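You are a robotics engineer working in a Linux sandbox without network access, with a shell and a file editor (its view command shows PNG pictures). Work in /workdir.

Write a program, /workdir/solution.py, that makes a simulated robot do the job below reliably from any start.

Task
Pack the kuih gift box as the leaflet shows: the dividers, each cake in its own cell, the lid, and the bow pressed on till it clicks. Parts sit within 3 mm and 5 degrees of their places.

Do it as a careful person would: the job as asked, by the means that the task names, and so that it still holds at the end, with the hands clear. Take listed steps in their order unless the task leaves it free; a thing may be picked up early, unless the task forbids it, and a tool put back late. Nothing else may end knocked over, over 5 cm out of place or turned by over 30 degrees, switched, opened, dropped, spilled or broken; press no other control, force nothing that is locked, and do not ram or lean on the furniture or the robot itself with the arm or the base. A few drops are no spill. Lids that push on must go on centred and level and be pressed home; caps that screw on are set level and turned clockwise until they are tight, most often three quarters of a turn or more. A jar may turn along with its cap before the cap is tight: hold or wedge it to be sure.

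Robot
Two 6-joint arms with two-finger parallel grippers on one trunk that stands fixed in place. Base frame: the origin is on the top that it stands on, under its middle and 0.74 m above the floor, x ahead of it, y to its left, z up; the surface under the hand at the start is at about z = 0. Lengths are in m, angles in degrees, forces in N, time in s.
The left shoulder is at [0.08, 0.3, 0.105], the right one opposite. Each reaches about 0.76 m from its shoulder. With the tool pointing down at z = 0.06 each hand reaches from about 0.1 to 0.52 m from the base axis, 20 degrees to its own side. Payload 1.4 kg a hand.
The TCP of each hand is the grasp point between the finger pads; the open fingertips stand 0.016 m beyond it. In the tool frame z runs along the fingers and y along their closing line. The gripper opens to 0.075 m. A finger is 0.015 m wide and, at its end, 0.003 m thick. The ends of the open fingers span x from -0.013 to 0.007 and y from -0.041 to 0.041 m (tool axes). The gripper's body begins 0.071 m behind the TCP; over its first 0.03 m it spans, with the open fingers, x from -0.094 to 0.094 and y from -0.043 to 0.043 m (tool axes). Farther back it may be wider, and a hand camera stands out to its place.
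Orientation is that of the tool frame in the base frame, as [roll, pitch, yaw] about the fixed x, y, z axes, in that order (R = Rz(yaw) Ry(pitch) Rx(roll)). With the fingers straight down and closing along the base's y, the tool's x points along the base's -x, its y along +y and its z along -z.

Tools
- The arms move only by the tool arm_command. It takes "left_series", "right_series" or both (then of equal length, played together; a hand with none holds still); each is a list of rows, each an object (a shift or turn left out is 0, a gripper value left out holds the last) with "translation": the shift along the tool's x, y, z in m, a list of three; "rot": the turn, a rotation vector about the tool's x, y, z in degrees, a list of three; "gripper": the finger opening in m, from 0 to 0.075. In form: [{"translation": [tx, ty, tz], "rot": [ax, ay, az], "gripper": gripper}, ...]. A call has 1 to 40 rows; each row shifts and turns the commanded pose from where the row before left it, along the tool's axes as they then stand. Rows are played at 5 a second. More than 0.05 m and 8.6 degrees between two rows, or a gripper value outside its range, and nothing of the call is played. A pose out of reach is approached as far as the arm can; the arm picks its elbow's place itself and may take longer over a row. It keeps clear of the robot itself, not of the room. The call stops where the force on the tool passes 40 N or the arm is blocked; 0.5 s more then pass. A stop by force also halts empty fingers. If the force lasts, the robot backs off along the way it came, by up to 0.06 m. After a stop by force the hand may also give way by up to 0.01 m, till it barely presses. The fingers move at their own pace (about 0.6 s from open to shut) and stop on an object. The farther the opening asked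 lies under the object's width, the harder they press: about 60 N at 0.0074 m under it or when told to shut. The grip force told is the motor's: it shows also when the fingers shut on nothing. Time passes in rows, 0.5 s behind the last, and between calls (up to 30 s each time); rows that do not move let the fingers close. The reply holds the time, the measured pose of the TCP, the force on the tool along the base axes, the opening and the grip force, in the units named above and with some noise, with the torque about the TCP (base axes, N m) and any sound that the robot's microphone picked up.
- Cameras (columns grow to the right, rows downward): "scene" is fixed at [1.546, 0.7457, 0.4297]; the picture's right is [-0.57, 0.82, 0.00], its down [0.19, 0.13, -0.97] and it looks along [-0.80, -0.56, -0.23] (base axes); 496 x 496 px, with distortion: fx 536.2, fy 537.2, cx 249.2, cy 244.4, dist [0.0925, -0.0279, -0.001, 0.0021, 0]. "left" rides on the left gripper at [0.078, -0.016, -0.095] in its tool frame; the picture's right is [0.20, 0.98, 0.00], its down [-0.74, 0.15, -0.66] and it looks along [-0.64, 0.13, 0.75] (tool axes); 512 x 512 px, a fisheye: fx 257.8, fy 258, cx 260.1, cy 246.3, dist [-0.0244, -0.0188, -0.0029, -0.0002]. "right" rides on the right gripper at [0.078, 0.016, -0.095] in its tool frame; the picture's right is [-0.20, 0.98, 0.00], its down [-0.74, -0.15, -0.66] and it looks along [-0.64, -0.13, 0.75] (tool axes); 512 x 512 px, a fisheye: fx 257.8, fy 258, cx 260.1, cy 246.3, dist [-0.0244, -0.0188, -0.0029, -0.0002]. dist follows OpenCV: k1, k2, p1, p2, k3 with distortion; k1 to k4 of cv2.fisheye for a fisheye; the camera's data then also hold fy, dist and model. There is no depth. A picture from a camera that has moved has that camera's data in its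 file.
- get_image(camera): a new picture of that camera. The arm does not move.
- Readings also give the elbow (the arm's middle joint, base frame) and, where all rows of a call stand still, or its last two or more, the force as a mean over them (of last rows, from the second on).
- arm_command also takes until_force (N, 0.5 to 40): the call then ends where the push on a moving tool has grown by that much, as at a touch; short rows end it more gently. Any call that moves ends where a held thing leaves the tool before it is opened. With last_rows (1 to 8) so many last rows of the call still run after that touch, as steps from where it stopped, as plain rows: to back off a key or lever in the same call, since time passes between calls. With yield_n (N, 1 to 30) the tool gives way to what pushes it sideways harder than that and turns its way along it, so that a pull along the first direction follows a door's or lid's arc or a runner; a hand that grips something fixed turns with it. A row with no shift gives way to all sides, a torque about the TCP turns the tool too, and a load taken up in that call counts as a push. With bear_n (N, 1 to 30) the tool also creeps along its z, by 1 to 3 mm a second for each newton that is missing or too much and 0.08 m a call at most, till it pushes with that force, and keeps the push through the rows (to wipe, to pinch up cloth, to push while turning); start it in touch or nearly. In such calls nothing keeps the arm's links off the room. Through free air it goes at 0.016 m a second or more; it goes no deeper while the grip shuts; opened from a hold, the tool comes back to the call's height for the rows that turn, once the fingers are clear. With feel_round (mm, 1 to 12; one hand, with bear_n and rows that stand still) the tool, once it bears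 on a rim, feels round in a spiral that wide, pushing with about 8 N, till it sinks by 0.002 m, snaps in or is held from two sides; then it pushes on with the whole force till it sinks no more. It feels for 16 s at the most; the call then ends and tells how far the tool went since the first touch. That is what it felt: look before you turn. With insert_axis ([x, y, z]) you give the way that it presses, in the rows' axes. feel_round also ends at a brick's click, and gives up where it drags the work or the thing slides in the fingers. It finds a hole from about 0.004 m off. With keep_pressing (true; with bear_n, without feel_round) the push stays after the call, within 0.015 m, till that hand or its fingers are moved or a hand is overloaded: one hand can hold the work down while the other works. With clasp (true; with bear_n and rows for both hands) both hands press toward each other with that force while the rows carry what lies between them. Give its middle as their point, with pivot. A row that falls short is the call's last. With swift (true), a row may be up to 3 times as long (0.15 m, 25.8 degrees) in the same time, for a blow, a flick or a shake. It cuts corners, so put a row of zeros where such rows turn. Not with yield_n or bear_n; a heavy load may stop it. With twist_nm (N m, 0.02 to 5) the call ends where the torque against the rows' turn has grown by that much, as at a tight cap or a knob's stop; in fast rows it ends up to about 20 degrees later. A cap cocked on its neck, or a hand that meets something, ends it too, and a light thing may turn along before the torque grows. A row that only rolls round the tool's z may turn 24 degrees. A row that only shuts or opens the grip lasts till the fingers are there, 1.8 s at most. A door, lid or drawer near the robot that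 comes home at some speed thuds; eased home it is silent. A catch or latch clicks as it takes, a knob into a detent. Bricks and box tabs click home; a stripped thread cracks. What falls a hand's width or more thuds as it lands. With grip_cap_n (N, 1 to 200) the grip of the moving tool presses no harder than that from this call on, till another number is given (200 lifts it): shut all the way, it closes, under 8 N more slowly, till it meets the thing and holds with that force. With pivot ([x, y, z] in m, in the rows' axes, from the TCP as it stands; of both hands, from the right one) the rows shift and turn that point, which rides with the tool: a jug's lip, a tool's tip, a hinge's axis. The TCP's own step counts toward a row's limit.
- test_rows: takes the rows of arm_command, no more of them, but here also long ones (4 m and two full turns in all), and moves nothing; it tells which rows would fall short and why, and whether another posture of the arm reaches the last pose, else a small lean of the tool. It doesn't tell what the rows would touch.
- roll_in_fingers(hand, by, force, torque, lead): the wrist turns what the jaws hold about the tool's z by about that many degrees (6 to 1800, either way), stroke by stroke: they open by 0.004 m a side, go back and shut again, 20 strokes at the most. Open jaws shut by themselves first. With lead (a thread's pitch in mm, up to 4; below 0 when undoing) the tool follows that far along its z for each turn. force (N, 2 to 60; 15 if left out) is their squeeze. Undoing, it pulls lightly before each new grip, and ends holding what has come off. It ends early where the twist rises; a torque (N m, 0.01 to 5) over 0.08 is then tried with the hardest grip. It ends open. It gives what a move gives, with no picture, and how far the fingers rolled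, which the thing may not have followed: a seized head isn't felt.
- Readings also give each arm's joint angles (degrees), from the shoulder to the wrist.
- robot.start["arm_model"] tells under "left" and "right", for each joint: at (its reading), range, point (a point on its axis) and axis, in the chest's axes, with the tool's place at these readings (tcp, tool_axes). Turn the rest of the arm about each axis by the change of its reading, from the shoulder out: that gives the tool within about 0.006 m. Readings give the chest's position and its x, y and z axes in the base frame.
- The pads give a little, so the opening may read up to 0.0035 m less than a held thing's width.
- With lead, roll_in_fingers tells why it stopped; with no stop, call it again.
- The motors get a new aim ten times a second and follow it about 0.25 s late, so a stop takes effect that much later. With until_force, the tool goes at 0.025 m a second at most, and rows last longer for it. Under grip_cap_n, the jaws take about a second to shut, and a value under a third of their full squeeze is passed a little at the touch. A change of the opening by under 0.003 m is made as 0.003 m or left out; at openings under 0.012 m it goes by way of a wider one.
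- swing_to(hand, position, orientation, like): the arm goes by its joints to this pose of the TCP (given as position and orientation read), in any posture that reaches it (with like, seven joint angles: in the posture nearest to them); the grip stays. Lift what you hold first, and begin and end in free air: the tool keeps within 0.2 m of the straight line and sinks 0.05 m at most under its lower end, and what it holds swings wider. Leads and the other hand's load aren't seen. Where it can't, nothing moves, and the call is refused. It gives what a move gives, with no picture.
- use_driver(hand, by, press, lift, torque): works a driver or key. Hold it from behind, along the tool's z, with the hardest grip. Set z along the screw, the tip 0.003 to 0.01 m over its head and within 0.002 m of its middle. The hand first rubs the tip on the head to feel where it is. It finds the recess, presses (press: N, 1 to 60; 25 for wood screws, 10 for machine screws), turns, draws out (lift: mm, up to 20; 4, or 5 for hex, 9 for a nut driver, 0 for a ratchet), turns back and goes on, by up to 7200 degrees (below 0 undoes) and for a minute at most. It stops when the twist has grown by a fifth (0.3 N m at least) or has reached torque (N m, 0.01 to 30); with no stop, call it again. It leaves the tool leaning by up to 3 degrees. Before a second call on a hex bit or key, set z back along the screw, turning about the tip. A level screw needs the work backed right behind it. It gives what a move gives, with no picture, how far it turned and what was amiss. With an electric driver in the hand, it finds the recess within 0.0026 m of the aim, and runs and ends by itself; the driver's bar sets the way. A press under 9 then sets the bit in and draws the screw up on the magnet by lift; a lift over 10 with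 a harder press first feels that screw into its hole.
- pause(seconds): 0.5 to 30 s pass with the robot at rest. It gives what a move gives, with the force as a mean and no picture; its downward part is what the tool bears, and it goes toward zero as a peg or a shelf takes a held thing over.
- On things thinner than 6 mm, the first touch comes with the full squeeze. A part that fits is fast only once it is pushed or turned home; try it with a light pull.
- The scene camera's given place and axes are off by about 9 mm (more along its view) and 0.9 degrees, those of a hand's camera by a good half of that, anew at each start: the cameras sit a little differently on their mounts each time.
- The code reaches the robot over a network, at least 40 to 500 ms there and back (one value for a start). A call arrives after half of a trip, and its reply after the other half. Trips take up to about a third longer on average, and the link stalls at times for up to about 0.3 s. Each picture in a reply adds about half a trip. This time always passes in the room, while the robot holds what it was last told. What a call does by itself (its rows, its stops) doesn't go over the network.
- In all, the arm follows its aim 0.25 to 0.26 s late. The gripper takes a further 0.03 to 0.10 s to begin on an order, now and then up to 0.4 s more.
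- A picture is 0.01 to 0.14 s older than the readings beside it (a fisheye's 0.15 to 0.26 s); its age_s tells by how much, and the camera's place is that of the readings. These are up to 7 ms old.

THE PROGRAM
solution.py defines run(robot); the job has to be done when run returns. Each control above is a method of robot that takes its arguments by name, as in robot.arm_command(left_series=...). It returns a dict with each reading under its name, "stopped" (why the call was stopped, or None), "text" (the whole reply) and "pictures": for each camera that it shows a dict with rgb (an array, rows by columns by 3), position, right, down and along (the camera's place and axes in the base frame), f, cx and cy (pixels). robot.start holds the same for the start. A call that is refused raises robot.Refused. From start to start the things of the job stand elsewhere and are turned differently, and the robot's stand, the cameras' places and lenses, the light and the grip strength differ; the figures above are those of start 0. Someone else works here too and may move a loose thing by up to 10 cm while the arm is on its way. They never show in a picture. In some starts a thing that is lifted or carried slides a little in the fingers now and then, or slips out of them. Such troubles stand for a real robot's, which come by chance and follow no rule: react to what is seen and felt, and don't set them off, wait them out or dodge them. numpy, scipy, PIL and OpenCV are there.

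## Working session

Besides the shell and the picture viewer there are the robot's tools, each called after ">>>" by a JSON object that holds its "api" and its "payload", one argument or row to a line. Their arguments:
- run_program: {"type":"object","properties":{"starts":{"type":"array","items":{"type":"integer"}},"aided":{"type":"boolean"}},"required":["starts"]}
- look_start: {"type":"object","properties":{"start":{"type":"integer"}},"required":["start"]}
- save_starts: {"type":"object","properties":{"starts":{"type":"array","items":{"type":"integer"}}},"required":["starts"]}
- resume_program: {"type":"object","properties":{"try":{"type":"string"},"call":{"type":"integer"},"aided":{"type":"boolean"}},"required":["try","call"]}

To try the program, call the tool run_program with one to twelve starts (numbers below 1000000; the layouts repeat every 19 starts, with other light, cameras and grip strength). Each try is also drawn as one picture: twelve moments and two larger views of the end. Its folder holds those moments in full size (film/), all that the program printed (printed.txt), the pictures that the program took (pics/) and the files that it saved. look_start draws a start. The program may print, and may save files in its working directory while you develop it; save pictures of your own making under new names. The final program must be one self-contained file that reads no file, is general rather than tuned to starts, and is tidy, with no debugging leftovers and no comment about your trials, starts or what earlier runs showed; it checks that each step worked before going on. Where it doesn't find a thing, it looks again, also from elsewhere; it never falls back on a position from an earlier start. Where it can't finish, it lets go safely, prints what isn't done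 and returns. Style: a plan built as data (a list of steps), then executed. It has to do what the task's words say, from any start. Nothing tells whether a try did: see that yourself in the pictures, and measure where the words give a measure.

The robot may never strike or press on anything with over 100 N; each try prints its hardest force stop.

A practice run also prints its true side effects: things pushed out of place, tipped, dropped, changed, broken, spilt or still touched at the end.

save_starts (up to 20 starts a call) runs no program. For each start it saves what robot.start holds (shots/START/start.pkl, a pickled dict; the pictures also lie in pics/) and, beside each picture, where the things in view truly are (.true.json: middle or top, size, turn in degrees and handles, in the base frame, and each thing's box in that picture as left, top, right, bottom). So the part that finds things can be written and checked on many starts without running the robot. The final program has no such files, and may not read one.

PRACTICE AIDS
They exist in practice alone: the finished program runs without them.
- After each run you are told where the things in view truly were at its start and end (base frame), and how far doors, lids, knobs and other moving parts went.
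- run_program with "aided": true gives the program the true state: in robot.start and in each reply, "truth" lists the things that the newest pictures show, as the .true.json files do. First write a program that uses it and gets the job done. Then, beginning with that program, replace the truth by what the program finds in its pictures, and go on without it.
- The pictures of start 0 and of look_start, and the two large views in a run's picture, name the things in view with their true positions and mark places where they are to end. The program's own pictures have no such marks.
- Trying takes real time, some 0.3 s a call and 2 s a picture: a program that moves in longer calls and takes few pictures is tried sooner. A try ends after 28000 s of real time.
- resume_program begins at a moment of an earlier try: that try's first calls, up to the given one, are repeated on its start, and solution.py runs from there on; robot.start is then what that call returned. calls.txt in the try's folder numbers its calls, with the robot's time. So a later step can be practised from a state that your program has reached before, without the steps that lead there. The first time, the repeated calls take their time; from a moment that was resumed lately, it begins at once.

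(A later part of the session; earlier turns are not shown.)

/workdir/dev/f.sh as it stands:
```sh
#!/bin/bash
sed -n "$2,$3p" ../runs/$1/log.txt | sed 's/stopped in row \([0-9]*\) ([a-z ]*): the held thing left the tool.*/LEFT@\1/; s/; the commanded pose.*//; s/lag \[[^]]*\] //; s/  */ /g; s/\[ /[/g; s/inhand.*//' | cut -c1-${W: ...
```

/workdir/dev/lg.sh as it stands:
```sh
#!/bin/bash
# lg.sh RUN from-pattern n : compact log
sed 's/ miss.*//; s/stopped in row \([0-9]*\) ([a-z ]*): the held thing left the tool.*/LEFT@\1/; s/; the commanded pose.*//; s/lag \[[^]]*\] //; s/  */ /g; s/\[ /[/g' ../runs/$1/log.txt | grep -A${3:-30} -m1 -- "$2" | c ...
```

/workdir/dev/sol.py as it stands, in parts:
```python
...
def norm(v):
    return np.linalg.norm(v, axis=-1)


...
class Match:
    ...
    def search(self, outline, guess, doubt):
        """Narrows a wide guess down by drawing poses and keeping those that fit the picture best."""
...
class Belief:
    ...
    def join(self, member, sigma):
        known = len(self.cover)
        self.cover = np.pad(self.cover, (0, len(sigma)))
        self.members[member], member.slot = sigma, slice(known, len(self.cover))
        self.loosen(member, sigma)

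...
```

```bash
cd /workdir/runs; grep -i "left the tool" */log.txt | sed 's/; the commanded pose.*//; s/  */ /g; s/lag \[[^]]*\] //; s/stopped in row/row/; s/: the held thing left the tool/ LEFT/' | cut -c1-200; echo; grep -l "ALL DONE" */printed.txt | wc -l; grep -l "GAVE UP" */printed.txt | tr '\n' ' '; grep -l "Gave up" */printed.txt | tr '\n' ' '
```

```text
022_start2/log.txt: 148 t246 r 1 p [ 230.9 -277.5 25.6] F [-1.6 -0.4 1.1] w27.8 g3.4 row 1 (right hand) LEFT
025_start2/log.txt: 134 t225 r 2 p [ 553.7 -417.8 24.1] F [-2.8 0.5 -0.1] w28.6 g2.2 row 2 (right hand) LEFT
026_start2/log.txt: 138 t230 r 20 p [ 533.8 -400.4 90.9] F [-0.4 0.3 0.1] w28.1 g0.0 row 3 (right hand) LEFT
026_start2/log.txt: 232 t379 r 8 p [ 514.7 -377.1 63.7] F [-0.3 -0.3 0.1] w27.3 g4.5 row 7 (right hand) LEFT
027_start2/log.txt: 159 t258 r 2 p [ 475.4 -369.6 24.6] F [-3.2 0.4 0.1] w25.0 g7.3 row 2 (right hand) LEFT
027_start2/log.txt: 218 t342 r 2 p [ 537.8 -354. 22.9] F [ 0.1 -0.1 -0.1] w27.4 g16.3 row 2 (right hand) LEFT
028_start1/log.txt: 122 t204 l 2 p [197.1 -43.6 24.6] F [0.1 0.6 0. ] w26.9 g4.2 row 2 (left hand) LEFT
028_start1/log.txt: 143 t236 l 8 p [196.3 48.5 24.8] F [ 0.6 0.5 -2.6] w25.8 g6.9 row 1 (left hand) LEFT
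028_start1/log.txt: 183 t300 l 2 p [103.8 -47.7 21.3] F [-0.4 0.8 -0.3] w28.3 g3.6 row 2 (left hand) LEFT
028_start1/log.txt: 203 t333 l 8 p [243.4 3.8 23. ] F [-1.4 2.6 -1.8] w27.4 g0.0 row 1 (left hand) LEFT
028_start1/log.txt: 236 t389 r 2 p [245.7 0.1 25.2] F [-0.1 0.4 0.2] w26.7 g4.6 row 2 (right hand) LEFT
028_start2/log.txt: 168 t275 r 2 p [ 565.6 -483.9 25.9] F [-0.9 0.1 0.4] w27.0 g4.6 row 2 (right hand) LEFT
028_start2/log.txt: 214 t350 r 2 p [ 536. -355.3 23.1] F [ 1.1 -0.4 0.5] w27.1 g4.8 row 2 (right hand) LEFT
028_start2/log.txt: 253 t413 r 10 p [ 629.5 -469.3 26.9] F [-0.4 0.1 0. ] w27.4 g0.0 row 1 (right hand) LEFT
028_start2/log.txt: 322 t519 r 2 p [ 612.8 -403.8 24.1] F [ 1.3 -0.6 0.1] w27.0 g4.7 row 2 (right hand) LEFT
028_start2/log.txt: 391 t624 r 2 p [454.9 -84.6 26.4] F [-2.6 -1.4 -0.4] w35.5 g1.9 row 2 (right hand) LEFT
032_start0/log.txt: 31 t54 r 1 p [274.3 -21.4 25.5] F [-0.4 0.3 0.1] w26.6 g4.7 row 1 (right hand) LEFT
033_start0/log.txt: 58 t112 l 1 p [203. 48. 24.8] F [-0.8 1.2 1. ] w26.2 g4.3 row 1 (left hand) LEFT
034_start0/log.txt: 30 t50 l 3 p [130.6 108.6 23.4] F [-0.5 -0.8 0.3] w31.0 g1.1 row 3 (left hand) LEFT
034_start0/log.txt: 33 t54 l 3 p [130.4 108.8 23.3] F [ 0.1 -0.1 0.1] w31.4 g1.3 row 3 (left hand) LEFT
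034_start0/log.txt: 36 t59 l 3 p [130.3 108.7 23.2] F [0.1 0.1 0.3] w31.4 g1.0 row 3 (left hand) LEFT
034_start0/log.txt: 42 t68 l 3 p [129.3 109.5 23.2] F [-0.3 1.8 0.4] w29.4 g2.4 row 2 (left hand) LEFT
034_start0/log.txt: 45 t72 l 3 p [130.8 109.2 23.4] F [-0. -0.4 0.5] w29.4 g1.9 row 2 (left hand) LEFT
034_start0/log.txt: 48 t76 l 3 p [129.7 109.6 21.9] F [ 0.4 0. -0.5] w30.1 g1.6 row 2 (left hand) LEFT
034_start0/log.txt: 98 t153 r 3 p [206.6 -25.2 24.2] F [-0.1 0.3 1.2] w27.5 g2.8 row 3 (right hand) LEFT
034_start0/log.txt: 101 t157 r 3 p [207. -25.7 24.5] F [-0.2 -0.4 0.9] w28.8 g1.8 row 3 (right hand) LEFT
034_start0/log.txt: 104 t162 r 3 p [207. -25.7 24.7] F [-0.2 -0.1 0.3] w29.1 g1.3 row 3 (right hand) LEFT
034_start0/log.txt: 113 t176 r 3 p [207.2 -26. 23.8] F [0.3 0. 0.9] w29.1 g1.2 row 3 (right hand) LEFT
034_start0/log.txt: 162 t259 r 8 p [273.4 -20.3 24.4] F [ 0.3 1.4 -2.2] w28.8 g2.3 row 1 (right hand) LEFT
034_start0/log.txt: 203 t325 l 7 p [198.3 113.5 35.5] F [-0.3 0. -0.5] w29.1 g1.6 row 3 (left hand) LEFT
034_start0/log.txt: 231 t368 l 3 p [202.8 46.4 25.9] F [ 0.6 -0.6 0.7] w27.5 g3.2 row 2 (left hand) LEFT
034_start0/log.txt: 237 t377 l 3 p [202.2 46.6 23.7] F [ 1.1 -1. 0.9] w29.1 g1.5 row 3 (left hand) LEFT
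034_start0/log.txt: 240 t381 l 3 p [203.1 47.1 24.7] F [-0.5 0.6 0.7] w28.2 g1.9 row 2 (left hand) LEFT
034_start0/log.txt: 246 t390 l 3 p [202.8 46.9 24.8] F [-0. -0.3 0.7] w27.2 g3.2 row 2 (left hand) LEFT
034_start0/log.txt: 257 t407 l 3 p [140.2 39.8 25.1] F [-0.2 -0. 0.3] w27.5 g2.5 row 3 (left hand) LEFT
034_start0/log.txt: 261 t412 l 3 p [141.5 41.5 24.1] F [ 0.3 -0.4 0.3] w29.1 g2.2 row 3 (left hand) LEFT
034_start0/log.txt: 269 t423 l 3 p [141.2 42. 25.9] F [-0.8 0.8 0.4] w27.2 g3.4 row 3 (left hand) LEFT
034_start0/log.txt: 281 t440 l 3 p [140.9 40.7 25.1] F [0.2 0.3 0.7] w29.1 g1.8 row 3 (left hand) LEFT
035_start0/log.txt: 100 t137 l 3 p [129.4 109. 23.1] F [-0.1 -0.2 0.7] w30.4 g0.0 row 1 (left hand) LEFT
035_start0/log.txt: 126 t172 l 3 p [263.3 118.2 25.3] F [ 1.2 -0.3 1.5] w27.2 g3.9 row 2 (left hand) LEFT
035_start0/log.txt: 129 t176 l 3 p [263.3 118.2 25.4] F [-0.3 0.4 0.7] w27.2 g3.7 row 3 (left hand) LEFT
035_start0/log.txt: 132 t179 l 3 p [263.3 118.2 25.4] F [0.1 0. 0.4] w27.2 g4.0 row 2 (left hand) LEFT
035_start0/log.txt: 135 t183 l 3 p [263.4 118.1 25.4] F [-0.1 0.1 0.4] w27.2 g3.4 row 2 (left hand) LEFT
035_start0/log.txt: 138 t186 l 3 p [263.4 118.1 25.4] F [ 0.2 -0.1 0.1] w27.2 g3.4 row 2 (left hand) LEFT
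035_start0/log.txt: 141 t190 l 3 p [263.4 118.1 25.5] F [-0.1 0.1 0.2] w27.2 g3.7 row 2 (left hand) LEFT
035_start0/log.txt: 144 t194 l 3 p [263.4 118.2 25.5] F [-0.2 -0.1 0. ] w27.5 g3.1 row 3 (left hand) LEFT
035_start0/log.txt: 192 t269 l 3 p [140.5 -23.9 25.1] F [ 1.4 -1.8 1.7] w27.8 g2.4 row 2 (left hand) LEFT
035_start0/log.txt: 197 t275 l 4 p [140.5 -24. 25.3] F [0.2 0.1 0. ] w28.8 g1.8 row 4 (left hand) LEFT
035_start0/log.txt: 200 t279 l 4 p [140.5 -24. 25.4] F [-0.4 1. -0.2] w28.8 g1.6 row 4 (left hand) LEFT
035_start0/log.txt: 207 t287 l 3 p [140.7 -24.1 25.6] F [-0.1 0.3 0.2] w26.9 g3.2 row 2 (left hand) LEFT
035_start0/log.txt: 210 t290 l 3 p [140.7 -24.1 25.6] F [ 0.1 -0.4 0.3] w27.5 g3.2 row 3 (left hand) LEFT
035_start0/log.txt: 232 t329 r 3 p [273.7 -20.8 24.4] F [-0.1 -0.2 0. ] w28.2 g3.6 row 2 (right hand) LEFT
035_start0/log.txt: 235 t333 r 3 p [273.8 -20.6 24.5] F [-0. 0.3 0.2] w27.5 g0.0 row 3 (right hand) LEFT
035_start0/log.txt: 261 t372 l 3 p [199. 112.2 26.4] F [ 0.7 -0.7 -0.3] w27.5 g2.6 row 3 (left hand) LEFT
035_start0/log.txt: 275 t390 l 4 p [199.1 112. 26.7] F [ 0.1 -0.1 -0.2] w30.7 g1.0 row 4 (left hand) LEFT
035_start0/log.txt: 278 t394 l 4 p [199.2 111.9 26.8] F [0.1 0.2 0.3] w28.8 g1.8 row 4 (left hand) LEFT
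035_start0/log.txt: 282 t398 l 3 p [199.2 111.9 26.8] F [-0.4 0.3 0.5] w26.9 g3.8 row 2 (left hand) LEFT
035_start0/log.txt: 296 t416 l 3 p [202.4 47.2 24.7] F [0.3 0.1 0.6] w27.8 g2.4 row 3 (left hand) LEFT
035_start0/log.txt: 299 t420 l 3 p [202.4 47.2 24.7] F [ 0. 0.3 -0.1] w27.5 g3.0 row 3 (left hand) LEFT
035_start0/log.txt: 301 t422 l 4 p [202.4 47.2 24.7] F [ 0.2 -0. -0.1] w30.7 g0.0 row 4 (left hand) LEFT
035_start0/log.txt: 302 t423 l 3 p [202.4 47.2 24.7] F [-0.3 0.1 -0. ] w27.5 g3.2 row 3 (left hand) LEFT
035_start0/log.txt: 305 t426 l 3 p [202.4 47.2 24.7] F [-0.2 -0. -0.1] w26.2 g4.7 row 3 (left hand) LEFT
035_start0/log.txt: 307 t429 l 4 p [202.4 47.2 24.7] F [-0.1 -0.2 0. ] w30.7 g0.0 row 4 (left hand) LEFT
035_start0/log.txt: 308 t430 l 3 p [202.4 47.2 24.7] F [-0. 0.1 -0. ] w27.2 g3.8 row 3 (left hand) LEFT
035_start0/log.txt: 311 t433 l 3 p [202.4 47.1 24.7] F [ 0. 0.1 -0.1] w27.5 g2.8 row 3 (left hand) LEFT
035_start0/log.txt: 314 t437 l 3 p [202.4 47.1 24.7] F [0.1 0.1 0.5] w27.2 g3.3 row 2 (left hand) LEFT
035_start0/log.txt: 328 t458 l 3 p [139.4 40.4 24.6] F [0.2 0.8 0.1] w27.5 g3.4 row 2 (left hand) LEFT
035_start0/log.txt: 357 t500 l 3 p [268.5 52.4 24.8] F [ 0.8 -0.4 0.3] w26.2 g4.9 row 3 (left hand) LEFT
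035_start0/log.txt: 360 t504 l 3 p [268.6 52.5 24.8] F [-0.3 0.1 0.3] w30.1 g4.3 row 3 (left hand) LEFT
035_start0/log.txt: 363 t507 l 3 p [268.8 52.5 24.9] F [-0.1 -0.5 0.3] w27.2 g0.1 row 3 (left hand) LEFT
036_start0/log.txt: 31 t52 l 5 p [129.9 108.6 23. ] F [ 0. -0.1 0.4] w29.4 g2.4 row 4 (left hand) LEFT
036_start0/log.txt: 36 t59 l 5 p [130.4 109.4 21.7] F [ 0. -0.1 0.1] w29.4 g2.3 row 4 (left hand) LEFT
036_start0/log.txt: 45 t73 l 5 p [130.1 109.2 22.4] F [ 0.3 -0.1 0.4] w30.7 g1.7 row 3 (left hand) LEFT
036_start0/log.txt: 50 t81 l 5 p [129.3 109.9 21.1] F [-0.2 1.1 -0.2] w29.8 g1.7 row 4 (left hand) LEFT
036_start0/log.txt: 93 t151 r 7 p [206.7 -24.9 41.7] F [-0.7 -0.8 1.7] w29.4 g2.1 row 4 (right hand) LEFT
036_start0/log.txt: 155 t259 r 5 p [272.4 -19.6 25.1] F [0.2 0.3 0.3] w29.1 g1.2 row 2 (right hand) LEFT
036_start0/log.txt: 157 t261 r 5 p [272.4 -19.7 25.2] F [0.1 0.4 0.4] w29.4 g2.2 row 3 (right hand) LEFT
036_start0/log.txt: 188 t314 l 5 p [197.3 114.7 24.9] F [ 0.5 -0.1 0.6] w29.1 g1.7 row 3 (left hand) LEFT
036_start0/log.txt: 273 t447 l 5 p [268.5 52.8 23.7] F [ 1.1 -1.1 0.5] w29.1 g1.6 row 3 (left hand) LEFT
037_start0/log.txt: 31 t52 l 5 p [130.1 107.5 24.7] F [-1.3 1.7 -1.2] w32.0 g0.8 row 4 (left hand) LEFT
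037_start0/log.txt: 33 t54 l 5 p [130.2 107.5 24.6] F [-0.1 -0.3 0.1] w42.2 g0.1 row 5 (left hand) LEFT
037_start0/log.txt: 35 t57 l 5 p [130.1 107.5 24.6] F [0.2 0.1 0.1] w32.3 g0.7 row 4 (left hand) LEFT
037_start0/log.txt: 40 t67 l 5 p [129.6 109. 21.6] F [ 0. -0.6 0.2] w32.3 g1.3 row 5 (left hand) LEFT
037_start0/log.txt: 42 t70 l 5 p [129.6 108.9 21.6] F [ 0. -0.2 0. ] w29.8 g2.9 row 4 (left hand) LEFT
037_start0/log.txt: 44 t72 l 5 p [129.5 108.8 21.6] F [-0. -0.4 0.3] w25.3 g4.4 row 4 (left hand) LEFT
037_start0/log.txt: 81 t135 l 5 p [263.3 118.1 26.2] F [-0.1 -0.2 -0. ] w28.8 g1.7 row 3 (left hand) LEFT
037_start0/log.txt: 95 t159 l 8 p [263.5 118.3 57.5] F [-0.7 -0.6 -0.5] w29.4 g0.0 row 6 (left hand) LEFT
037_start0/log.txt: 108 t178 l 5 p [269.5 120.4 23.3] F [-0.6 0.8 -0.1] w29.1 g2.7 row 3 (left hand) LEFT
037_start0/log.txt: 118 t197 l 8 p [269.5 120.9 73.7] F [ 0.5 -0.9 0. ] w30.1 g0.0 row 8 (left hand) LEFT
037_start0/log.txt: 128 t218 r 5 p [206.7 -25. 24.6] F [-0.5 -1. 0.3] w28.5 g2.3 row 4 (right hand) LEFT
037_start0/log.txt: 154 t262 r 5 p [207.7 -25.7 24.1] F [0.3 0.2 0.6] w30.4 g0.5 row 5 (right hand) LEFT
037_start0/log.txt: 203 t348 l 5 p [140.6 -23.8 24.8] F [0.6 1. 0.1] w28.5 g1.5 row 4 (left hand) LEFT
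037_start0/log.txt: 216 t370 l 5 p [141.1 -21. 24.9] F [ 0.5 -0.6 0.7] w28.8 g1.5 row 3 (left hand) LEFT
037_start0/log.txt: 229 t399 r 5 p [273.3 -19.8 23.9] F [ 0.7 0.2 -0.3] w30.1 g0.3 row 5 (right hand) LEFT
037_start0/log.txt: 240 t417 r 5 p [273.4 -20.8 21.8] F [-0.2 -0.5 0.1] w29.8 g1.6 row 4 (right hand) LEFT
037_start0/log.txt: 253 t439 r 5 p [273.2 -20.6 22.6] F [-0.8 -1.6 -0.5] w28.8 g2.0 row 2 (right hand) LEFT
037_start0/log.txt: 280 t490 l 5 p [198.1 114.1 24.8] F [ 0.4 -0.2 -0.3] w30.4 g0.6 row 5 (left hand) LEFT
037_start0/log.txt: 294 t514 l 8 p [197.6 114.3 64.7] F [0.9 0.6 0.5] w30.7 g1.5 row 7 (left hand) LEFT
037_start0/log.txt: 341 t591 l 8 p [202.2 47.8 51.3] F [ 0.3 -0.1 0.4] w30.7 g1.9 row 5 (left hand) LEFT
037_start0/log.txt: 354 t608 l 5 p [203.6 47.6 26.1] F [ 1. -0.5 -0.3] w30.4 g0.9 row 4 (left hand) LEFT
037_start0/log.txt: 376 t649 l 5 p [140.1 40.8 25.1] F [ 0.7 -0.3 0.5] w29.8 g1.4 row 5 (left hand) LEFT
037_start0/log.txt: 388 t670 l 5 p [268. 52.8 24.7] F [-0. 0.2 -0.5] w30.4 g1.6 row 5 (left hand) LEFT
037_start0/log.txt: 403 t697 l 10 p [268. 53.5 74.6] F [ 0.5 -0.2 -0.3] w30.4 g0.2 row 10 (left hand) LEFT
037_start0/log.txt: 404 t698 l 9 p [268.2 53. 73.8] F [0.1 0.5 0.2] w30.4 g0.0 row 1 (left hand) LEFT
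038_start0/log.txt: 33 t53 l 2 p [129.7 108.3 21.9] F [-0.1 0. -0.1] w32.6 g1.2 row 2 (left hand) LEFT
038_start0/log.txt: 422 t531 l 2 p [268.7 52.7 23.4] F [-0.5 0.6 -0.5] w29.4 g3.1 row 2 (left hand) LEFT
039_start0/log.txt: 39 t65 l 6 p [129.8 109.3 22.7] F [-0. 0.5 0.2] w32.0 g1.2 row 2 (left hand) LEFT
039_start0/log.txt: 43 t71 l 6 p [129.4 109.9 20.5] F [-0.5 0. -0.2] w32.3 g1.2 row 4 (left hand) LEFT
039_start0/log.txt: 55 t91 l 6 p [129.3 110.3 21.4] F [-0.4 -0.1 0. ] w32.6 g1.1 row 5 (left hand) LEFT
039_start0/log.txt: 67 t110 l 6 p [129.6 110.1 21.4] F [-0.2 0.4 -0.2] w32.6 g0.4 row 4 (left hand) LEFT
039_start0/log.txt: 124 t205 l 10 p [264.1 119.2 27.7] F [ 1.7 0. -0.3] w30.1 g1.4 row 3 (left hand) LEFT
039_start0/log.txt: 131 t215 l 6 p [263.6 120.1 25.4] F [ 0.1 -0.3 0.5] w30.1 g1.5 row 4 (left hand) LEFT
039_start0/log.txt: 143 t236 l 6 p [262.4 119.3 24.1] F [ 0.3 0.2 -0.1] w30.1 g1.5 row 6 (left hand) LEFT
039_start0/log.txt: 144 t236 l 10 p [262.4 119.5 24.3] F [-1.4 0.4 -2.6] w30.1 g1.1 row 2 (left hand) LEFT
039_start0/log.txt: 147 t240 l 6 p [263.4 119. 26.2] F [-0.5 -0.1 -0.3] w30.7 g1.6 row 6 (left hand) LEFT
039_start0/log.txt: 165 t273 r 6 p [207.3 -25.3 25.3] F [0.7 0.3 0.9] w30.4 g0.6 row 3 (right hand) LEFT
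039_start0/log.txt: 173 t287 r 6 p [207. -27.7 24.5] F [-0.8 -1.4 0.9] w29.8 g1.3 row 4 (right hand) LEFT
039_start0/log.txt: 177 t293 r 6 p [206.3 -27.1 24.5] F [0.6 1.1 1. ] w30.1 g1.2 row 4 (right hand) LEFT
039_start0/log.txt: 181 t299 r 6 p [207.5 -26.8 23.6] F [-1. -1.1 0.2] w30.4 g0.8 row 4 (right hand) LEFT
039_start0/log.txt: 185 t306 r 6 p [207.3 -25.4 24.4] F [-0.2 -0.6 0.8] w28.2 g2.1 row 6 (right hand) LEFT
039_start0/log.txt: 209 t346 r 6 p [207. -26.7 23.6] F [-0.7 -0.7 0.5] w30.7 g0.2 row 3 (right hand) LEFT
039_start0/log.txt: 210 t347 r 10 p [207. -26.7 23.7] F [-0.2 0.1 0.5] w29.8 g0.2 row 1 (right hand) LEFT
039_start0/log.txt: 270 t455 r 6 p [273.1 -21.4 24.3] F [-1.2 -1.1 -0. ] w30.1 g1.0 row 4 (right hand) LEFT
039_start0/log.txt: 278 t468 r 6 p [273.2 -21.6 27. ] F [-0.1 -0.1 0.3] w28.8 g2.5 row 3 (right hand) LEFT
039_start0/log.txt: 415 t704 l 6 p [204.3 49.4 24.2] F [-0.1 0.5 0.5] w29.8 g1.5 row 4 (left hand) LEFT
039_start0/log.txt: 463 t787 l 6 p [140.8 41.9 25.2] F [-0.7 1.9 -0. ] w30.1 g1.3 row 4 (left hand) LEFT
039_start0/log.txt: 495 t841 l 6 p [141.2 42.4 25. ] F [-1.1 1.9 0.2] w30.1 g1.0 row 5 (left hand) LEFT
039_start0/log.txt: 550 t937 l 11 p [269.4 52.8 31.7] F [ 0.5 -0.1 0. ] w30.4 g2.1 row 8 (left hand) LEFT
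041_start0/log.txt: 29 t49 l 3 p [128.9 108.7 21.4] F [ 0.1 -0.1 -0.6] w29.4 g3.1 row 3 (left hand) LEFT
041_start0/log.txt: 31 t52 l 3 p [128.9 108.7 21.4] F [-0.1 -0.4 0. ] w31.0 g0.9 row 3 (left hand) LEFT
041_start0/log.txt: 33 t54 l 3 p [128.9 108.8 21.4] F [0.1 0. 0. ] w31.4 g1.9 row 3 (left hand) LEFT
041_start0/log.txt: 35 t56 l 3 p [128.9 108.8 21.4] F [-0.4 -0.2 -0.1] w31.7 g1.2 row 3 (left hand) LEFT
041_start0/log.txt: 37 t59 l 3 p [128.9 108.9 21.4] F [ 0.2 -0.3 0.1] w32.0 g0.6 row 3 (left hand) LEFT
041_start0/log.txt: 39 t61 l 3 p [128.9 108.9 21.4] F [-0.5 0.2 0.1] w29.4 g3.1 row 3 (left hand) LEFT
041_start0/log.txt: 41 t63 l 3 p [129.1 109. 21.4] F [0.1 0. 0.1] w29.4 g3.7 row 3 (left hand) LEFT
041_start0/log.txt: 43 t66 l 3 p [128.8 108.8 21.4] F [-0.4 -0.4 0.1] w27.2 g4.9 row 3 (left hand) LEFT
041_start0/log.txt: 58 t86 l 3 p [263. 117.2 25.5] F [ 1.1 -0.1 0.7] w27.8 g2.9 row 3 (left hand) LEFT
041_start0/log.txt: 96 t134 l 3 p [262.7 117.4 25.7] F [0.4 0.1 0.3] w29.4 g1.3 row 3 (left hand) LEFT
041_start0/log.txt: 114 t158 l 3 p [262.7 117.2 25.9] F [0.1 0.1 0. ] w29.4 g0.9 row 3 (left hand) LEFT
041_start0/log.txt: 118 t162 l 3 p [262.7 117.2 26. ] F [ 0.3 -0.1 0.1] w27.8 g2.2 row 3 (left hand) LEFT
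041_start0/log.txt: 126 t173 l 3 p [262.8 117.1 26.1] F [ 0.1 0.1 -0. ] w29.4 g1.4 row 3 (left hand) LEFT
041_start0/log.txt: 138 t188 l 3 p [263. 116.9 26.2] F [0.1 0. 0.2] w29.4 g1.4 row 3 (left hand) LEFT
041_start0/log.txt: 150 t203 l 3 p [263.3 117. 26.4] F [0. 0.1 0.1] w29.4 g1.3 row 3 (left hand) LEFT
< truncated lines 144-618 >
...t21/log.txt: 280 t311 r 2 p [ 477.7 -364.8 22.5] F [0.4 0. 0. ] w27.2 g4.1 row 2 (right hand) LEFT
069_start21/log.txt: 283 t313 r 2 p [ 477.7 -364.8 22.5] F [-0.1 -0.1 0.4] w28.5 g2.3 row 2 (right hand) LEFT
069_start21/log.txt: 302 t333 r 2 p [ 477.7 -365.1 22.7] F [-0.1 -0.1 0.6] w27.5 g3.2 row 2 (right hand) LEFT
069_start21/log.txt: 305 t336 r 2 p [ 477.8 -365.1 22.7] F [ 0.3 -0.3 0.6] w27.5 g3.5 row 2 (right hand) LEFT
069_start21/log.txt: 312 t342 r 2 p [ 477.7 -365. 22.9] F [-0.4 0.4 0.3] w26.9 g4.5 row 2 (right hand) LEFT
069_start21/log.txt: 324 t355 r 2 p [ 477.8 -365. 23. ] F [-0.1 0.2 0.1] w27.5 g3.2 row 1 (right hand) LEFT
069_start21/log.txt: 327 t358 r 2 p [ 477.8 -364.8 23.1] F [-0.2 0. 0.4] w27.8 g2.8 row 2 (right hand) LEFT
069_start21/log.txt: 331 t361 r 2 p [ 477.9 -364.9 23.1] F [ 0.1 -0.1 0.4] w27.2 g3.0 row 2 (right hand) LEFT
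069_start21/log.txt: 363 t398 r 2 p [ 573.1 -479.6 27.5] F [ 5. -3. 0.8] w26.9 g4.2 row 1 (right hand) LEFT
069_start21/log.txt: 375 t411 r 2 p [ 573.2 -479.4 28.3] F [-0.6 -0. 0.3] w27.5 g3.4 row 2 (right hand) LEFT
069_start21/log.txt: 378 t413 r 2 p [ 573.3 -479.5 28.5] F [ 1.3 -0.7 0.9] w27.8 g3.2 row 1 (right hand) LEFT
069_start21/log.txt: 382 t417 r 2 p [ 573.4 -479.5 28.6] F [-0.6 0.2 0. ] w26.6 g5.1 row 2 (right hand) LEFT
069_start21/log.txt: 385 t420 r 2 p [ 573.4 -479.9 28.5] F [-1.6 1. -0.4] w26.2 g5.1 row 1 (right hand) LEFT
069_start21/log.txt: 397 t433 r 2 p [ 573.1 -479.8 28.9] F [-4.2 1.6 -0.6] w27.5 g3.6 row 2 (right hand) LEFT
069_start21/log.txt: 400 t436 r 2 p [ 573.2 -479.6 29.1] F [-0.1 0.2 0.3] w27.8 g3.0 row 2 (right hand) LEFT
069_start21/log.txt: 404 t439 r 2 p [ 573.2 -479.6 29.1] F [0. 0. 0.3] w27.2 g4.5 row 1 (right hand) LEFT
069_start21/log.txt: 407 t442 r 2 p [ 573.3 -479.6 29.3] F [-0.2 0.2 0. ] w27.8 g3.5 row 2 (right hand) LEFT
069_start21/log.txt: 419 t455 r 2 p [ 573.5 -479.5 29.5] F [-0.2 0.1 0.4] w27.8 g3.2 row 2 (right hand) LEFT
069_start21/log.txt: 422 t457 r 2 p [ 573.5 -479.5 29.6] F [-0.2 -0.2 0.5] w28.2 g2.5 row 2 (right hand) LEFT
069_start21/log.txt: 426 t461 r 2 p [ 573.6 -479.6 29.7] F [-0.1 -0.1 0.9] w26.6 g4.8 row 2 (right hand) LEFT
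069_start21/log.txt: 429 t463 r 2 p [ 573.7 -479.6 29.8] F [-0.1 -0.1 0.5] w26.9 g4.7 row 1 (right hand) LEFT
069_start21/log.txt: 441 t476 r 2 p [ 573.9 -479.9 30.3] F [-0.1 0.2 0.6] w27.2 g4.4 row 2 (right hand) LEFT
069_start21/log.txt: 444 t479 r 2 p [ 573.9 -479.9 30.4] F [-0.2 -0.1 0.2] w28.5 g1.7 row 2 (right hand) LEFT
069_start21/log.txt: 451 t486 r 2 p [ 574.1 -479.8 30.5] F [ 0.3 -0.1 0.5] w26.6 g5.0 row 2 (right hand) LEFT
069_start21/log.txt: 463 t498 r 2 p [ 574.3 -479.8 30.8] F [-0. -0.1 0.1] w28.5 g2.2 row 2 (right hand) LEFT
069_start21/log.txt: 466 t501 r 2 p [ 574.2 -479.9 30.7] F [-0.2 0.2 0.5] w27.8 g4.0 row 2 (right hand) LEFT
069_start21/log.txt: 470 t504 r 2 p [ 574.2 -479.9 30.9] F [-0.2 -0.4 0.7] w26.2 g5.6 row 2 (right hand) LEFT
069_start21/log.txt: 485 t520 r 2 p [ 574.5 -480. 31.2] F [-0.1 0. 0.2] w27.2 g3.9 row 2 (right hand) LEFT
069_start21/log.txt: 492 t526 r 2 p [ 574.9 -480.2 31.7] F [-0.2 0.2 0.7] w26.6 g4.7 row 2 (right hand) LEFT
069_start21/log.txt: 507 t542 r 2 p [ 575.1 -480.3 32.1] F [ 0.2 -0.1 0.4] w27.8 g2.7 row 2 (right hand) LEFT
069_start21/log.txt: 510 t545 r 2 p [ 575. -480.3 31.9] F [-0.2 -0. 0.5] w27.5 g3.0 row 1 (right hand) LEFT
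069_start21/log.txt: 522 t560 r 2 p [ 508.1 -492.6 23.8] F [ 0.5 -0.6 0. ] w28.2 g5.8 row 1 (right hand) LEFT
069_start21/log.txt: 534 t573 r 2 p [ 508. -492.7 23.6] F [-0. -0.2 0.1] w28.5 g4.2 row 2 (right hand) LEFT
069_start21/log.txt: 537 t576 r 2 p [ 507.9 -492.6 23.5] F [ 0.1 -0.2 -0.2] w30.1 g2.7 row 2 (right hand) LEFT
069_start21/log.txt: 544 t582 r 2 p [ 507.9 -492.6 23.5] F [ 0. -0.1 0.1] w28.2 g5.1 row 2 (right hand) LEFT
069_start21/log.txt: 556 t595 r 2 p [ 507.8 -492.6 23.4] F [-0.2 0.1 -0.1] w30.1 g2.7 row 2 (right hand) LEFT
069_start21/log.txt: 559 t598 r 2 p [ 507.8 -492.6 23.3] F [0.1 0. 0.2] w29.4 g3.0 row 2 (right hand) LEFT
069_start21/log.txt: 563 t601 r 2 p [ 507.8 -492.6 23.3] F [0.1 0.2 0. ] w29.1 g3.8 row 2 (right hand) LEFT
069_start21/log.txt: 578 t617 r 2 p [ 507.7 -492.6 23.3] F [0.2 0. 0.1] w30.1 g2.9 row 2 (right hand) LEFT
069_start21/log.txt: 581 t620 r 2 p [ 507.7 -492.6 23.3] F [ 0.1 -0.1 -0.2] w28.8 g3.7 row 2 (right hand) LEFT
069_start21/log.txt: 585 t623 r 2 p [ 507.7 -492.6 23.2] F [ 0.1 -0.1 0. ] w27.8 g5.4 row 2 (right hand) LEFT
069_start21/log.txt: 588 t626 r 2 p [ 507.6 -492.5 23.2] F [-0.1 -0.3 -0.1] w29.4 g3.7 row 2 (right hand) LEFT
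069_start21/log.txt: 600 t639 r 2 p [ 507.6 -492.5 23.1] F [-0. 0.1 -0.1] w29.4 g3.5 row 2 (right hand) LEFT
069_start21/log.txt: 603 t642 r 2 p [ 507.5 -492.5 23.1] F [0. 0.1 0. ] w30.1 g2.8 row 2 (right hand) LEFT
069_start21/log.txt: 610 t648 r 2 p [ 507.5 -492.5 23. ] F [-0. 0.1 0. ] w29.4 g0.1 row 2 (right hand) LEFT
069_start21/log.txt: 636 t679 r 2 p [ 541.4 -349.9 21.9] F [ 1.4 -0.8 0.6] w28.5 g2.2 row 2 (right hand) LEFT
069_start21/log.txt: 643 t685 r 2 p [ 541.4 -350. 21.8] F [ 0.3 -0.1 0.1] w27.5 g3.2 row 2 (right hand) LEFT
069_start21/log.txt: 658 t701 r 2 p [ 541.4 -350. 21.9] F [ 0. -0. 0.1] w27.8 g3.4 row 2 (right hand) LEFT
069_start21/log.txt: 662 t705 r 2 p [ 541.4 -350. 22. ] F [0. 0.6 0.5] w26.9 g4.9 row 1 (right hand) LEFT
069_start21/log.txt: 677 t720 r 2 p [ 541.5 -350. 22.2] F [ 0.3 -0.1 0.2] w28.5 g2.6 row 2 (right hand) LEFT
069_start21/log.txt: 680 t723 r 2 p [ 541.5 -350. 22.2] F [-0.1 -0. 0.1] w28.2 g2.6 row 2 (right hand) LEFT
069_start21/log.txt: 684 t727 r 2 p [ 541.6 -350. 22.3] F [-0.1 -0. 0.4] w26.6 g4.4 row 2 (right hand) LEFT
069_start21/log.txt: 699 t742 r 2 p [ 541.7 -349.8 22.5] F [0. 0. 0.4] w27.2 g4.0 row 2 (right hand) LEFT
069_start21/log.txt: 702 t745 r 2 p [ 541.7 -349.8 22.5] F [ 0.2 -0.1 -0. ] w28.5 g2.5 row 2 (right hand) LEFT
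069_start21/log.txt: 709 t751 r 2 p [ 541.8 -349.9 22.6] F [-0.1 0.3 -0. ] w26.6 g4.7 row 2 (right hand) LEFT
069_start21/log.txt: 721 t764 r 2 p [ 541.8 -349.9 22.7] F [-0.2 -0.2 0.2] w27.5 g3.5 row 2 (right hand) LEFT
069_start21/log.txt: 724 t767 r 2 p [ 541.8 -349.9 22.7] F [-0.1 -0.1 0.1] w27.8 g2.9 row 2 (right hand) LEFT
069_start21/log.txt: 746 t789 r 2 p [ 542. -349.7 22.9] F [0.1 0.1 0.5] w27.5 g3.3 row 2 (right hand) LEFT
069_start21/log.txt: 753 t796 r 2 p [ 542. -349.7 23. ] F [-0. -0. 0.2] w27.5 g3.1 row 2 (right hand) LEFT
069_start21/log.txt: 768 t811 r 2 p [ 542.1 -350. 23.1] F [ 0. -0.3 0.1] w27.8 g2.8 row 2 (right hand) LEFT
069_start21/log.txt: 772 t815 r 2 p [ 542.1 -350. 23.2] F [0.1 0. 0.1] w27.2 g3.1 row 2 (right hand) LEFT
069_start21/log.txt: 791 t836 r 2 p [ 605.2 -333.4 22.6] F [-1. 0.2 0.2] w27.5 g3.1 row 2 (right hand) LEFT
069_start21/log.txt: 794 t839 r 2 p [ 605.3 -333.4 22.6] F [ 0.2 -0.1 0.2] w27.8 g2.8 row 2 (right hand) LEFT
069_start21/log.txt: 798 t842 r 2 p [ 605.3 -333.3 22.7] F [-0. 0.1 0.7] w26.6 g5.0 row 2 (right hand) LEFT
069_start21/log.txt: 813 t858 r 2 p [ 605.5 -333.2 22.9] F [-0.1 -0.1 0.1] w28.5 g2.2 row 2 (right hand) LEFT
069_start21/log.txt: 816 t861 r 2 p [ 605.5 -333.2 23. ] F [ 0. -0.3 0.3] w27.8 g3.3 row 1 (right hand) LEFT
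069_start21/log.txt: 820 t864 r 2 p [ 605.6 -333.2 23.1] F [-0.5 0.1 0.5] w27.2 g4.7 row 2 (right hand) LEFT
069_start21/log.txt: 823 t867 r 2 p [ 605.7 -333.2 23.5] F [-0.3 0.1 0.3] w27.8 g3.5 row 2 (right hand) LEFT
069_start21/log.txt: 835 t880 r 2 p [ 605.9 -333.5 23.7] F [-0.2 0. 0.5] w27.5 g3.2 row 2 (right hand) LEFT
069_start21/log.txt: 838 t883 r 2 p [ 605.9 -333.2 23.7] F [-0.2 0.1 0.2] w27.8 g3.6 row 2 (right hand) LEFT
069_start21/log.txt: 857 t902 r 2 p [ 606.1 -333.4 23.9] F [-0.2 0.1 -0.1] w28.5 g3.0 row 2 (right hand) LEFT
069_start21/log.txt: 860 t905 r 2 p [ 606.1 -333.5 23.6] F [-0.2 -0.2 0.2] w28.2 g0.6 row 2 (right hand) LEFT
069_start21/log.txt: 877 t924 r 2 p [ 635.3 -464.2 29.1] F [-2.4 0.9 -0.2] w28.5 g2.3 row 2 (right hand) LEFT
069_start21/log.txt: 880 t927 r 2 p [ 635.4 -464.3 29.5] F [ 1.6 -0.7 0.6] w27.8 g3.2 row 2 (right hand) LEFT
069_start21/log.txt: 884 t930 r 2 p [ 635.4 -464.3 29.3] F [-0.4 0.1 0.6] w26.2 g4.9 row 2 (right hand) LEFT
069_start21/log.txt: 899 t946 r 2 p [ 635.2 -463.8 28.3] F [-1.1 0.7 -0.1] w27.5 g3.3 row 2 (right hand) LEFT
069_start21/log.txt: 902 t949 r 2 p [ 635.3 -463.7 28.3] F [-0.1 0.4 0.6] w27.8 g2.9 row 2 (right hand) LEFT
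069_start21/log.txt: 906 t952 r 2 p [ 635.4 -463.7 28.5] F [-0. 0.2 0.3] w26.2 g5.6 row 2 (right hand) LEFT
069_start21/log.txt: 913 t960 r 5 p [ 636.3 -463.6 29. ] F [-0. 0. 0.4] w25.6 g19.9 row 5 (right hand) LEFT
069_start21/log.txt: 928 t975 r 2 p [ 636.5 -463.8 29.4] F [-0.2 -0.1 0.1] w27.8 g2.1 row 2 (right hand) LEFT
069_start21/log.txt: 931 t977 r 2 p [ 636.6 -463.8 29.5] F [0.1 0. 0.3] w27.2 g2.2 row 2 (right hand) LEFT
069_start21/log.txt: 943 t990 r 2 p [ 636.5 -463.6 29.7] F [-0.1 -0.1 0.2] w28.5 g1.0 row 2 (right hand) LEFT
069_start21/log.txt: 965 t1013 r 2 p [ 637.1 -463.4 30. ] F [ 1.2 -0.2 0.2] w28.2 g0.0 row 1 (right hand) LEFT
069_start21/log.txt: 978 t1029 r 2 p [ 493.2 -429.4 23.8] F [ 1.6 -0.6 1.3] w28.5 g2.3 row 2 (right hand) LEFT
069_start21/log.txt: 985 t1035 r 2 p [ 493.6 -429.1 24.2] F [ 0. -0.4 0.8] w26.2 g5.1 row 2 (right hand) LEFT
069_start21/log.txt: 1000 t1051 r 2 p [ 493.7 -429.3 24.7] F [ 1.9 -0.5 0.3] w27.5 g4.2 row 1 (right hand) LEFT
069_start21/log.txt: 1007 t1057 r 2 p [ 493.6 -429.2 24.8] F [-0.1 0.3 0.7] w26.6 g4.7 row 2 (right hand) LEFT
069_start21/log.txt: 1019 t1070 r 2 p [ 493.7 -429.3 24.9] F [-0.2 -0.1 0.8] w27.2 g3.7 row 2 (right hand) LEFT
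069_start21/log.txt: 1026 t1076 r 2 p [ 493.8 -429.3 25. ] F [-0.1 0. 0.4] w27.2 g3.7 row 2 (right hand) LEFT
069_start21/log.txt: 1029 t1079 r 2 p [ 493.8 -429.3 25.1] F [ 0.1 -0.1 0.3] w27.8 g3.4 row 2 (right hand) LEFT
069_start21/log.txt: 1030 t1080 r 1 p [ 493.8 -429.3 25.1] F [-0.2 0.1 0.1] w27.8 g3.1 row 1 (right hand) LEFT
069_start21/log.txt: 1041 t1092 r 2 p [ 493.9 -429.3 25.3] F [-0.4 0.3 0.7] w27.2 g4.0 row 2 (right hand) LEFT
069_start21/log.txt: 1044 t1095 r 2 p [ 494. -429.3 25.3] F [-0.4 0.1 -0.1] w28.5 g2.6 row 2 (right hand) LEFT
069_start21/log.txt: 1051 t1101 r 2 p [ 494.1 -429.4 25.3] F [-0.1 -0.1 0.1] w26.9 g4.2 row 1 (right hand) LEFT
069_start21/log.txt: 1063 t1114 r 2 p [ 494.1 -429.4 25.5] F [-0.2 -0.1 0.3] w27.2 g4.2 row 2 (right hand) LEFT
069_start21/log.txt: 1066 t1116 r 2 p [ 494.2 -429.4 25.5] F [-0.1 0.1 0. ] w28.5 g2.3 row 2 (right hand) LEFT
069_start21/log.txt: 1073 t1123 r 2 p [ 494.2 -429.4 25.6] F [-0. 0.2 0.6] w27.2 g4.1 row 2 (right hand) LEFT
069_start21/log.txt: 1088 t1139 r 2 p [ 494.4 -429.3 25.8] F [-0.2 -0. 0.6] w28.5 g2.7 row 2 (right hand) LEFT
069_start21/log.txt: 1095 t1146 r 2 p [ 494.5 -429.3 26.1] F [-0.1 0.1 0. ] w26.9 g4.4 row 2 (right hand) LEFT
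069_start21/log.txt: 1107 t1159 r 2 p [ 494.6 -429.4 26.3] F [-0.3 -0. 0.6] w27.8 g3.4 row 2 (right hand) LEFT
069_start21/log.txt: 1110 t1162 r 2 p [ 494.6 -429.4 26.3] F [-0.2 0.2 0. ] w28.2 g2.7 row 2 (right hand) LEFT
069_start21/log.txt: 1114 t1165 r 2 p [ 494.7 -429.3 26.4] F [-0.2 0.1 0.4] w26.9 g4.1 row 2 (right hand) LEFT
069_start21/log.txt: 1117 t1168 r 2 p [ 494.7 -429.3 26.4] F [-0.1 -0. 0.4] w27.2 g3.6 row 2 (right hand) LEFT
069_start21/log.txt: 1142 t1197 r 2 p [ 619.9 -399.4 25. ] F [-3.1 0.9 -0.3] w27.2 g3.8 row 2 (right hand) LEFT
069_start21/log.txt: 1145 t1200 r 2 p [ 620.1 -399.3 25.2] F [ 3.8 -0.7 0.8] w27.8 g3.1 row 2 (right hand) LEFT
069_start21/log.txt: 1157 t1213 r 2 p [ 619. -399.1 24. ] F [ 3.2 -0.5 -0. ] w27.2 g3.7 row 2 (right hand) LEFT
069_start21/log.txt: 1160 t1216 r 2 p [ 618.9 -398.9 26.1] F [-2.1 0.7 -0.3] w28.5 g2.2 row 2 (right hand) LEFT
069_start21/log.txt: 1167 t1222 r 2 p [ 619. -398.8 26.3] F [0.4 0.1 0.6] w26.6 g5.1 row 2 (right hand) LEFT
069_start21/log.txt: 1179 t1235 r 2 p [ 619.1 -398.8 26.5] F [ 1.8 -0.4 0.6] w28.5 g3.0 row 2 (right hand) LEFT
069_start21/log.txt: 1182 t1238 r 2 p [ 619. -398.8 26.6] F [0.8 0.1 0.3] w27.5 g3.2 row 2 (right hand) LEFT
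069_start21/log.txt: 1186 t1242 r 2 p [ 619.6 -398.8 26.7] F [ 7.7 -1.7 1.8] w27.2 g4.2 row 2 (right hand) LEFT
069_start21/log.txt: 1201 t1258 r 2 p [ 619.9 -398.6 26.9] F [ 5.2 -0.9 1.4] w27.2 g4.2 row 2 (right hand) LEFT
069_start21/log.txt: 1204 t1261 r 2 p [ 619.9 -398.6 27. ] F [ 0.1 -0.1 0.1] w28.5 g2.4 row 2 (right hand) LEFT
069_start21/log.txt: 1211 t1267 r 2 p [ 620. -398.9 27.1] F [-0.2 0. 0.1] w27.5 g3.7 row 2 (right hand) LEFT
069_start21/log.txt: 1223 t1280 r 2 p [ 620.3 -398.9 27.4] F [-0.1 0. 0.7] w27.8 g2.7 row 2 (right hand) LEFT
069_start21/log.txt: 1226 t1283 r 2 p [ 620.3 -398.9 27.5] F [-0.1 0.1 0.2] w28.5 g2.4 row 2 (right hand) LEFT
069_start21/log.txt: 1233 t1289 r 2 p [ 620.3 -398.9 27.5] F [-0.1 -0.4 0.4] w26.6 g4.8 row 1 (right hand) LEFT
069_start21/log.txt: 1245 t1302 r 2 p [ 620.4 -398.9 27.7] F [-0.1 0.2 0.2] w28.5 g2.9 row 2 (right hand) LEFT
069_start21/log.txt: 1248 t1305 r 2 p [ 620.4 -398.9 27.8] F [-0.3 0. 0.2] w28.2 g2.6 row 2 (right hand) LEFT
069_start21/log.txt: 1252 t1308 r 2 p [ 620.6 -398.8 27.9] F [0. 0.1 0.6] w26.6 g5.0 row 2 (right hand) LEFT
069_start21/log.txt: 1255 t1311 r 2 p [ 620.7 -398.9 28. ] F [-0.2 -0.1 0.2] w26.2 g6.5 row 2 (right hand) LEFT
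069_start21/log.txt: 1270 t1326 r 2 p [ 620.8 -398.8 28.2] F [-0.1 0.3 0.1] w27.5 g3.3 row 1 (right hand) LEFT
069_start21/log.txt: 1277 t1333 r 2 p [ 620.9 -398.7 28.3] F [-0.3 0.2 0.6] w26.9 g4.5 row 2 (right hand) LEFT
069_start21/log.txt: 1289 t1345 r 2 p [ 621. -398.7 28.5] F [-0.1 -0.2 0.2] w28.5 g2.2 row 2 (right hand) LEFT
069_start21/log.txt: 1292 t1348 r 2 p [ 621.1 -398.8 28.6] F [-0. -0.2 0.5] w27.8 g3.5 row 2 (right hand) LEFT
070_start20/log.txt: 565 t816 l 5 p [103.7 -49.1 21.2] F [ 0.1 0.1 -0.1] w25.7 g0.0 row 5 (left hand) LEFT
070_start21/log.txt: 695 t840 r 5 p [ 506.3 -490.4 21.3] F [0.2 0.2 0.3] w25.9 g1.0 row 5 (right hand) LEFT
070_start21/log.txt: 699 t844 r 5 p [ 506.3 -490.5 21.2] F [ 0.4 -0.2 0. ] w23.7 g2.9 row 4 (right hand) LEFT
071_start32/log.txt: 376 t628 l 8 p [228.8 -30.6 72.9] F [-1. -0.1 -0.4] w23.8 g0.1 row 8 (left hand) LEFT
076_start56/log.txt: 226 t380 l 8 p [287.2 -19.7 75.4] F [ 0.4 0.1 -0.3] w22.7 g0.0 row 8 (left hand) LEFT
081_start110/log.txt: 415 t659 r 15 p [307.6 -8.9 78.1] F [-0.3 -0.1 0.2] w23.0 g0.0 row 8 (right hand) LEFT
082_start117/log.txt: 246 t501 l 19 p [370.2 171.6 77.8] F [ 0.5 -0.3 -0.2] w23.2 g0.1 row 16 (left hand) LEFT
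082_start119/log.txt: 355 t654 l 8 p [122.3 2.3 73.4] F [-0.3 3.4 -0.8] w22.4 g0.0 row 8 (left hand) LEFT

39
028_start0/printed.txt 028_start1/printed.txt 053_start0/printed.txt 053_start3/printed.txt 053_start9/printed.txt 058_start9/printed.txt 064_start16/printed.txt 065_start21/printed.txt 071_start32/printed.txt 071_start34/printed.txt 076_start107/printed.txt 076_start108/printed.txt 079_start107/printed.txt 081_start112/printed.txt 082_start116/printed.txt 082_start117/printed.txt 082_start120/printed.txt 073_start105/printed.txt 
```

```bash
cd /workdir/dev; W=190 ./lg.sh 082_start117 "CK 12" 24
```

```text
CK 12 236
STEP put in the blue cake of picture 4
WAY blue cake left 1.6 tilt 28 at [4.6 -0. 21.6]
 237 t484 l 16 p [143.5 -31.2 78.9] F [0.9 -2. 0.3] w50.5 g0.1 
look 75 left bc:99,97/292/3224/110 
 239 t487 l 7 p [140.4 -43.1 40.2] F [0.3 1. 1.5] w50.5 g0.0 
look 76 left bc:99,96/404/4849/112 
 241 t489 l 4 p [139.6 -44.1 25.7] F [0.3 0.4 1.8] w50.5 g0.1 
 242 t491 l 2 p [139.1 -44.1 25.7] F [0.2 0.7 0. ] w39.4 g0.0 
 243 t493 l 5 p [139.8 -44.4 24.7] F [-0.3 0.9 0.4] w29.7 g1.3 
 244 t495 l 8 p [138.9 -43.4 72.4] F [0.5 1.3 -3.6] w29.7 g1.0 
look 77 left bc:94,99/222/3483/114 inhand [6.5 0. 20. -174.6 0. 43.7]
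 246 t501 l 19 p [370.2 171.6 77.8] F [0.5 -0.3 -0.2] w23.2 g0.1 LEFT@16
SETBACK the arm was stopped on its way
 247 t502 l 4 p [370.3 171.7 77.8] F [-0.2 0. 0.1] w23.2 g0.1 
 248 t505 l 10 p [394. 163.4 106.9] F [-3. 2. -2.1] w23.2 g0.1 
look 78 left bc:15,22/220/2366/0 MISSED pc,bc 
 250 t509 l 10 p [374.8 183.7 118.8] F [4.5 -1.9 1.6] w23.2 g0.1 
look 79 left bc:45,69/132/1639/109 MISSED pc 
WAY blue cake None
STAND 9 None 1s
WAY blue cake None
SETBACK there is no way to take the blue cake to its place
 252 t513 l 4 p [347.4 128.3 108.8] F [2.8 -0.9 0.7] w23.2 g0.1 
look 80 left bc:34,54/166/1920/109 MISSED pc 
```

```bash
cd /workdir/runs; python3 - <<'E'
import glob,re,numpy as np
n=0
for f in sorted(glob.glob('0[78]*/log.txt')):
    if int(f[:3])<71: continue
    last=None;step='';out=[];full=0
    for l in open(f):
        if l.startswith('STEP'):step=l[5:].strip();last=None;full+=1
        m=re.search(r'inhand \[(.*)\]',l)
        if l.startswith('look'):
            if not m: last=None;continue
            v=np.array(m.group(1).split(),float)
            if last is not None:
                d=v-last
                if np.linalg.norm(d[:3])>3 and np.linalg.norm(d[3:])<40: out.append('%s:%.0f/%.0f'%(re.sub('put in the | of pic.*|press the | on.*','',step).replace(' ','')[:9],np.linalg.norm(d[:3]),np.linalg.norm(d[3:])))
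            last=v
        if 'left the tool' in l: out.append('OUT')
    if full>20 or out:print(f[:-8],full,' '.join(out))
E
```

```text
071_start31 0 :4/4
071_start32 0 OUT
071_start33 0 :8/3
071_start36 0 :7/25
072_start35 0 :3/2
074_start105 30 
076_start106 30 
076_start107 29 
076_start109 30 
076_start48 30 
076_start56 30 OUT
079_start107 2 bow:12/5
081_start110 30 redcake:5/1 OUT
081_start111 30 
081_start113 30 
081_start114 30 
081_start115 30 bluecake:4/1 pinkcake:4/2
082_start117 13 OUT
082_start118 30 bluecake:3/1 bluecake:4/0
082_start119 30 bluecake:5/0 OUT
082_start121 30 
```

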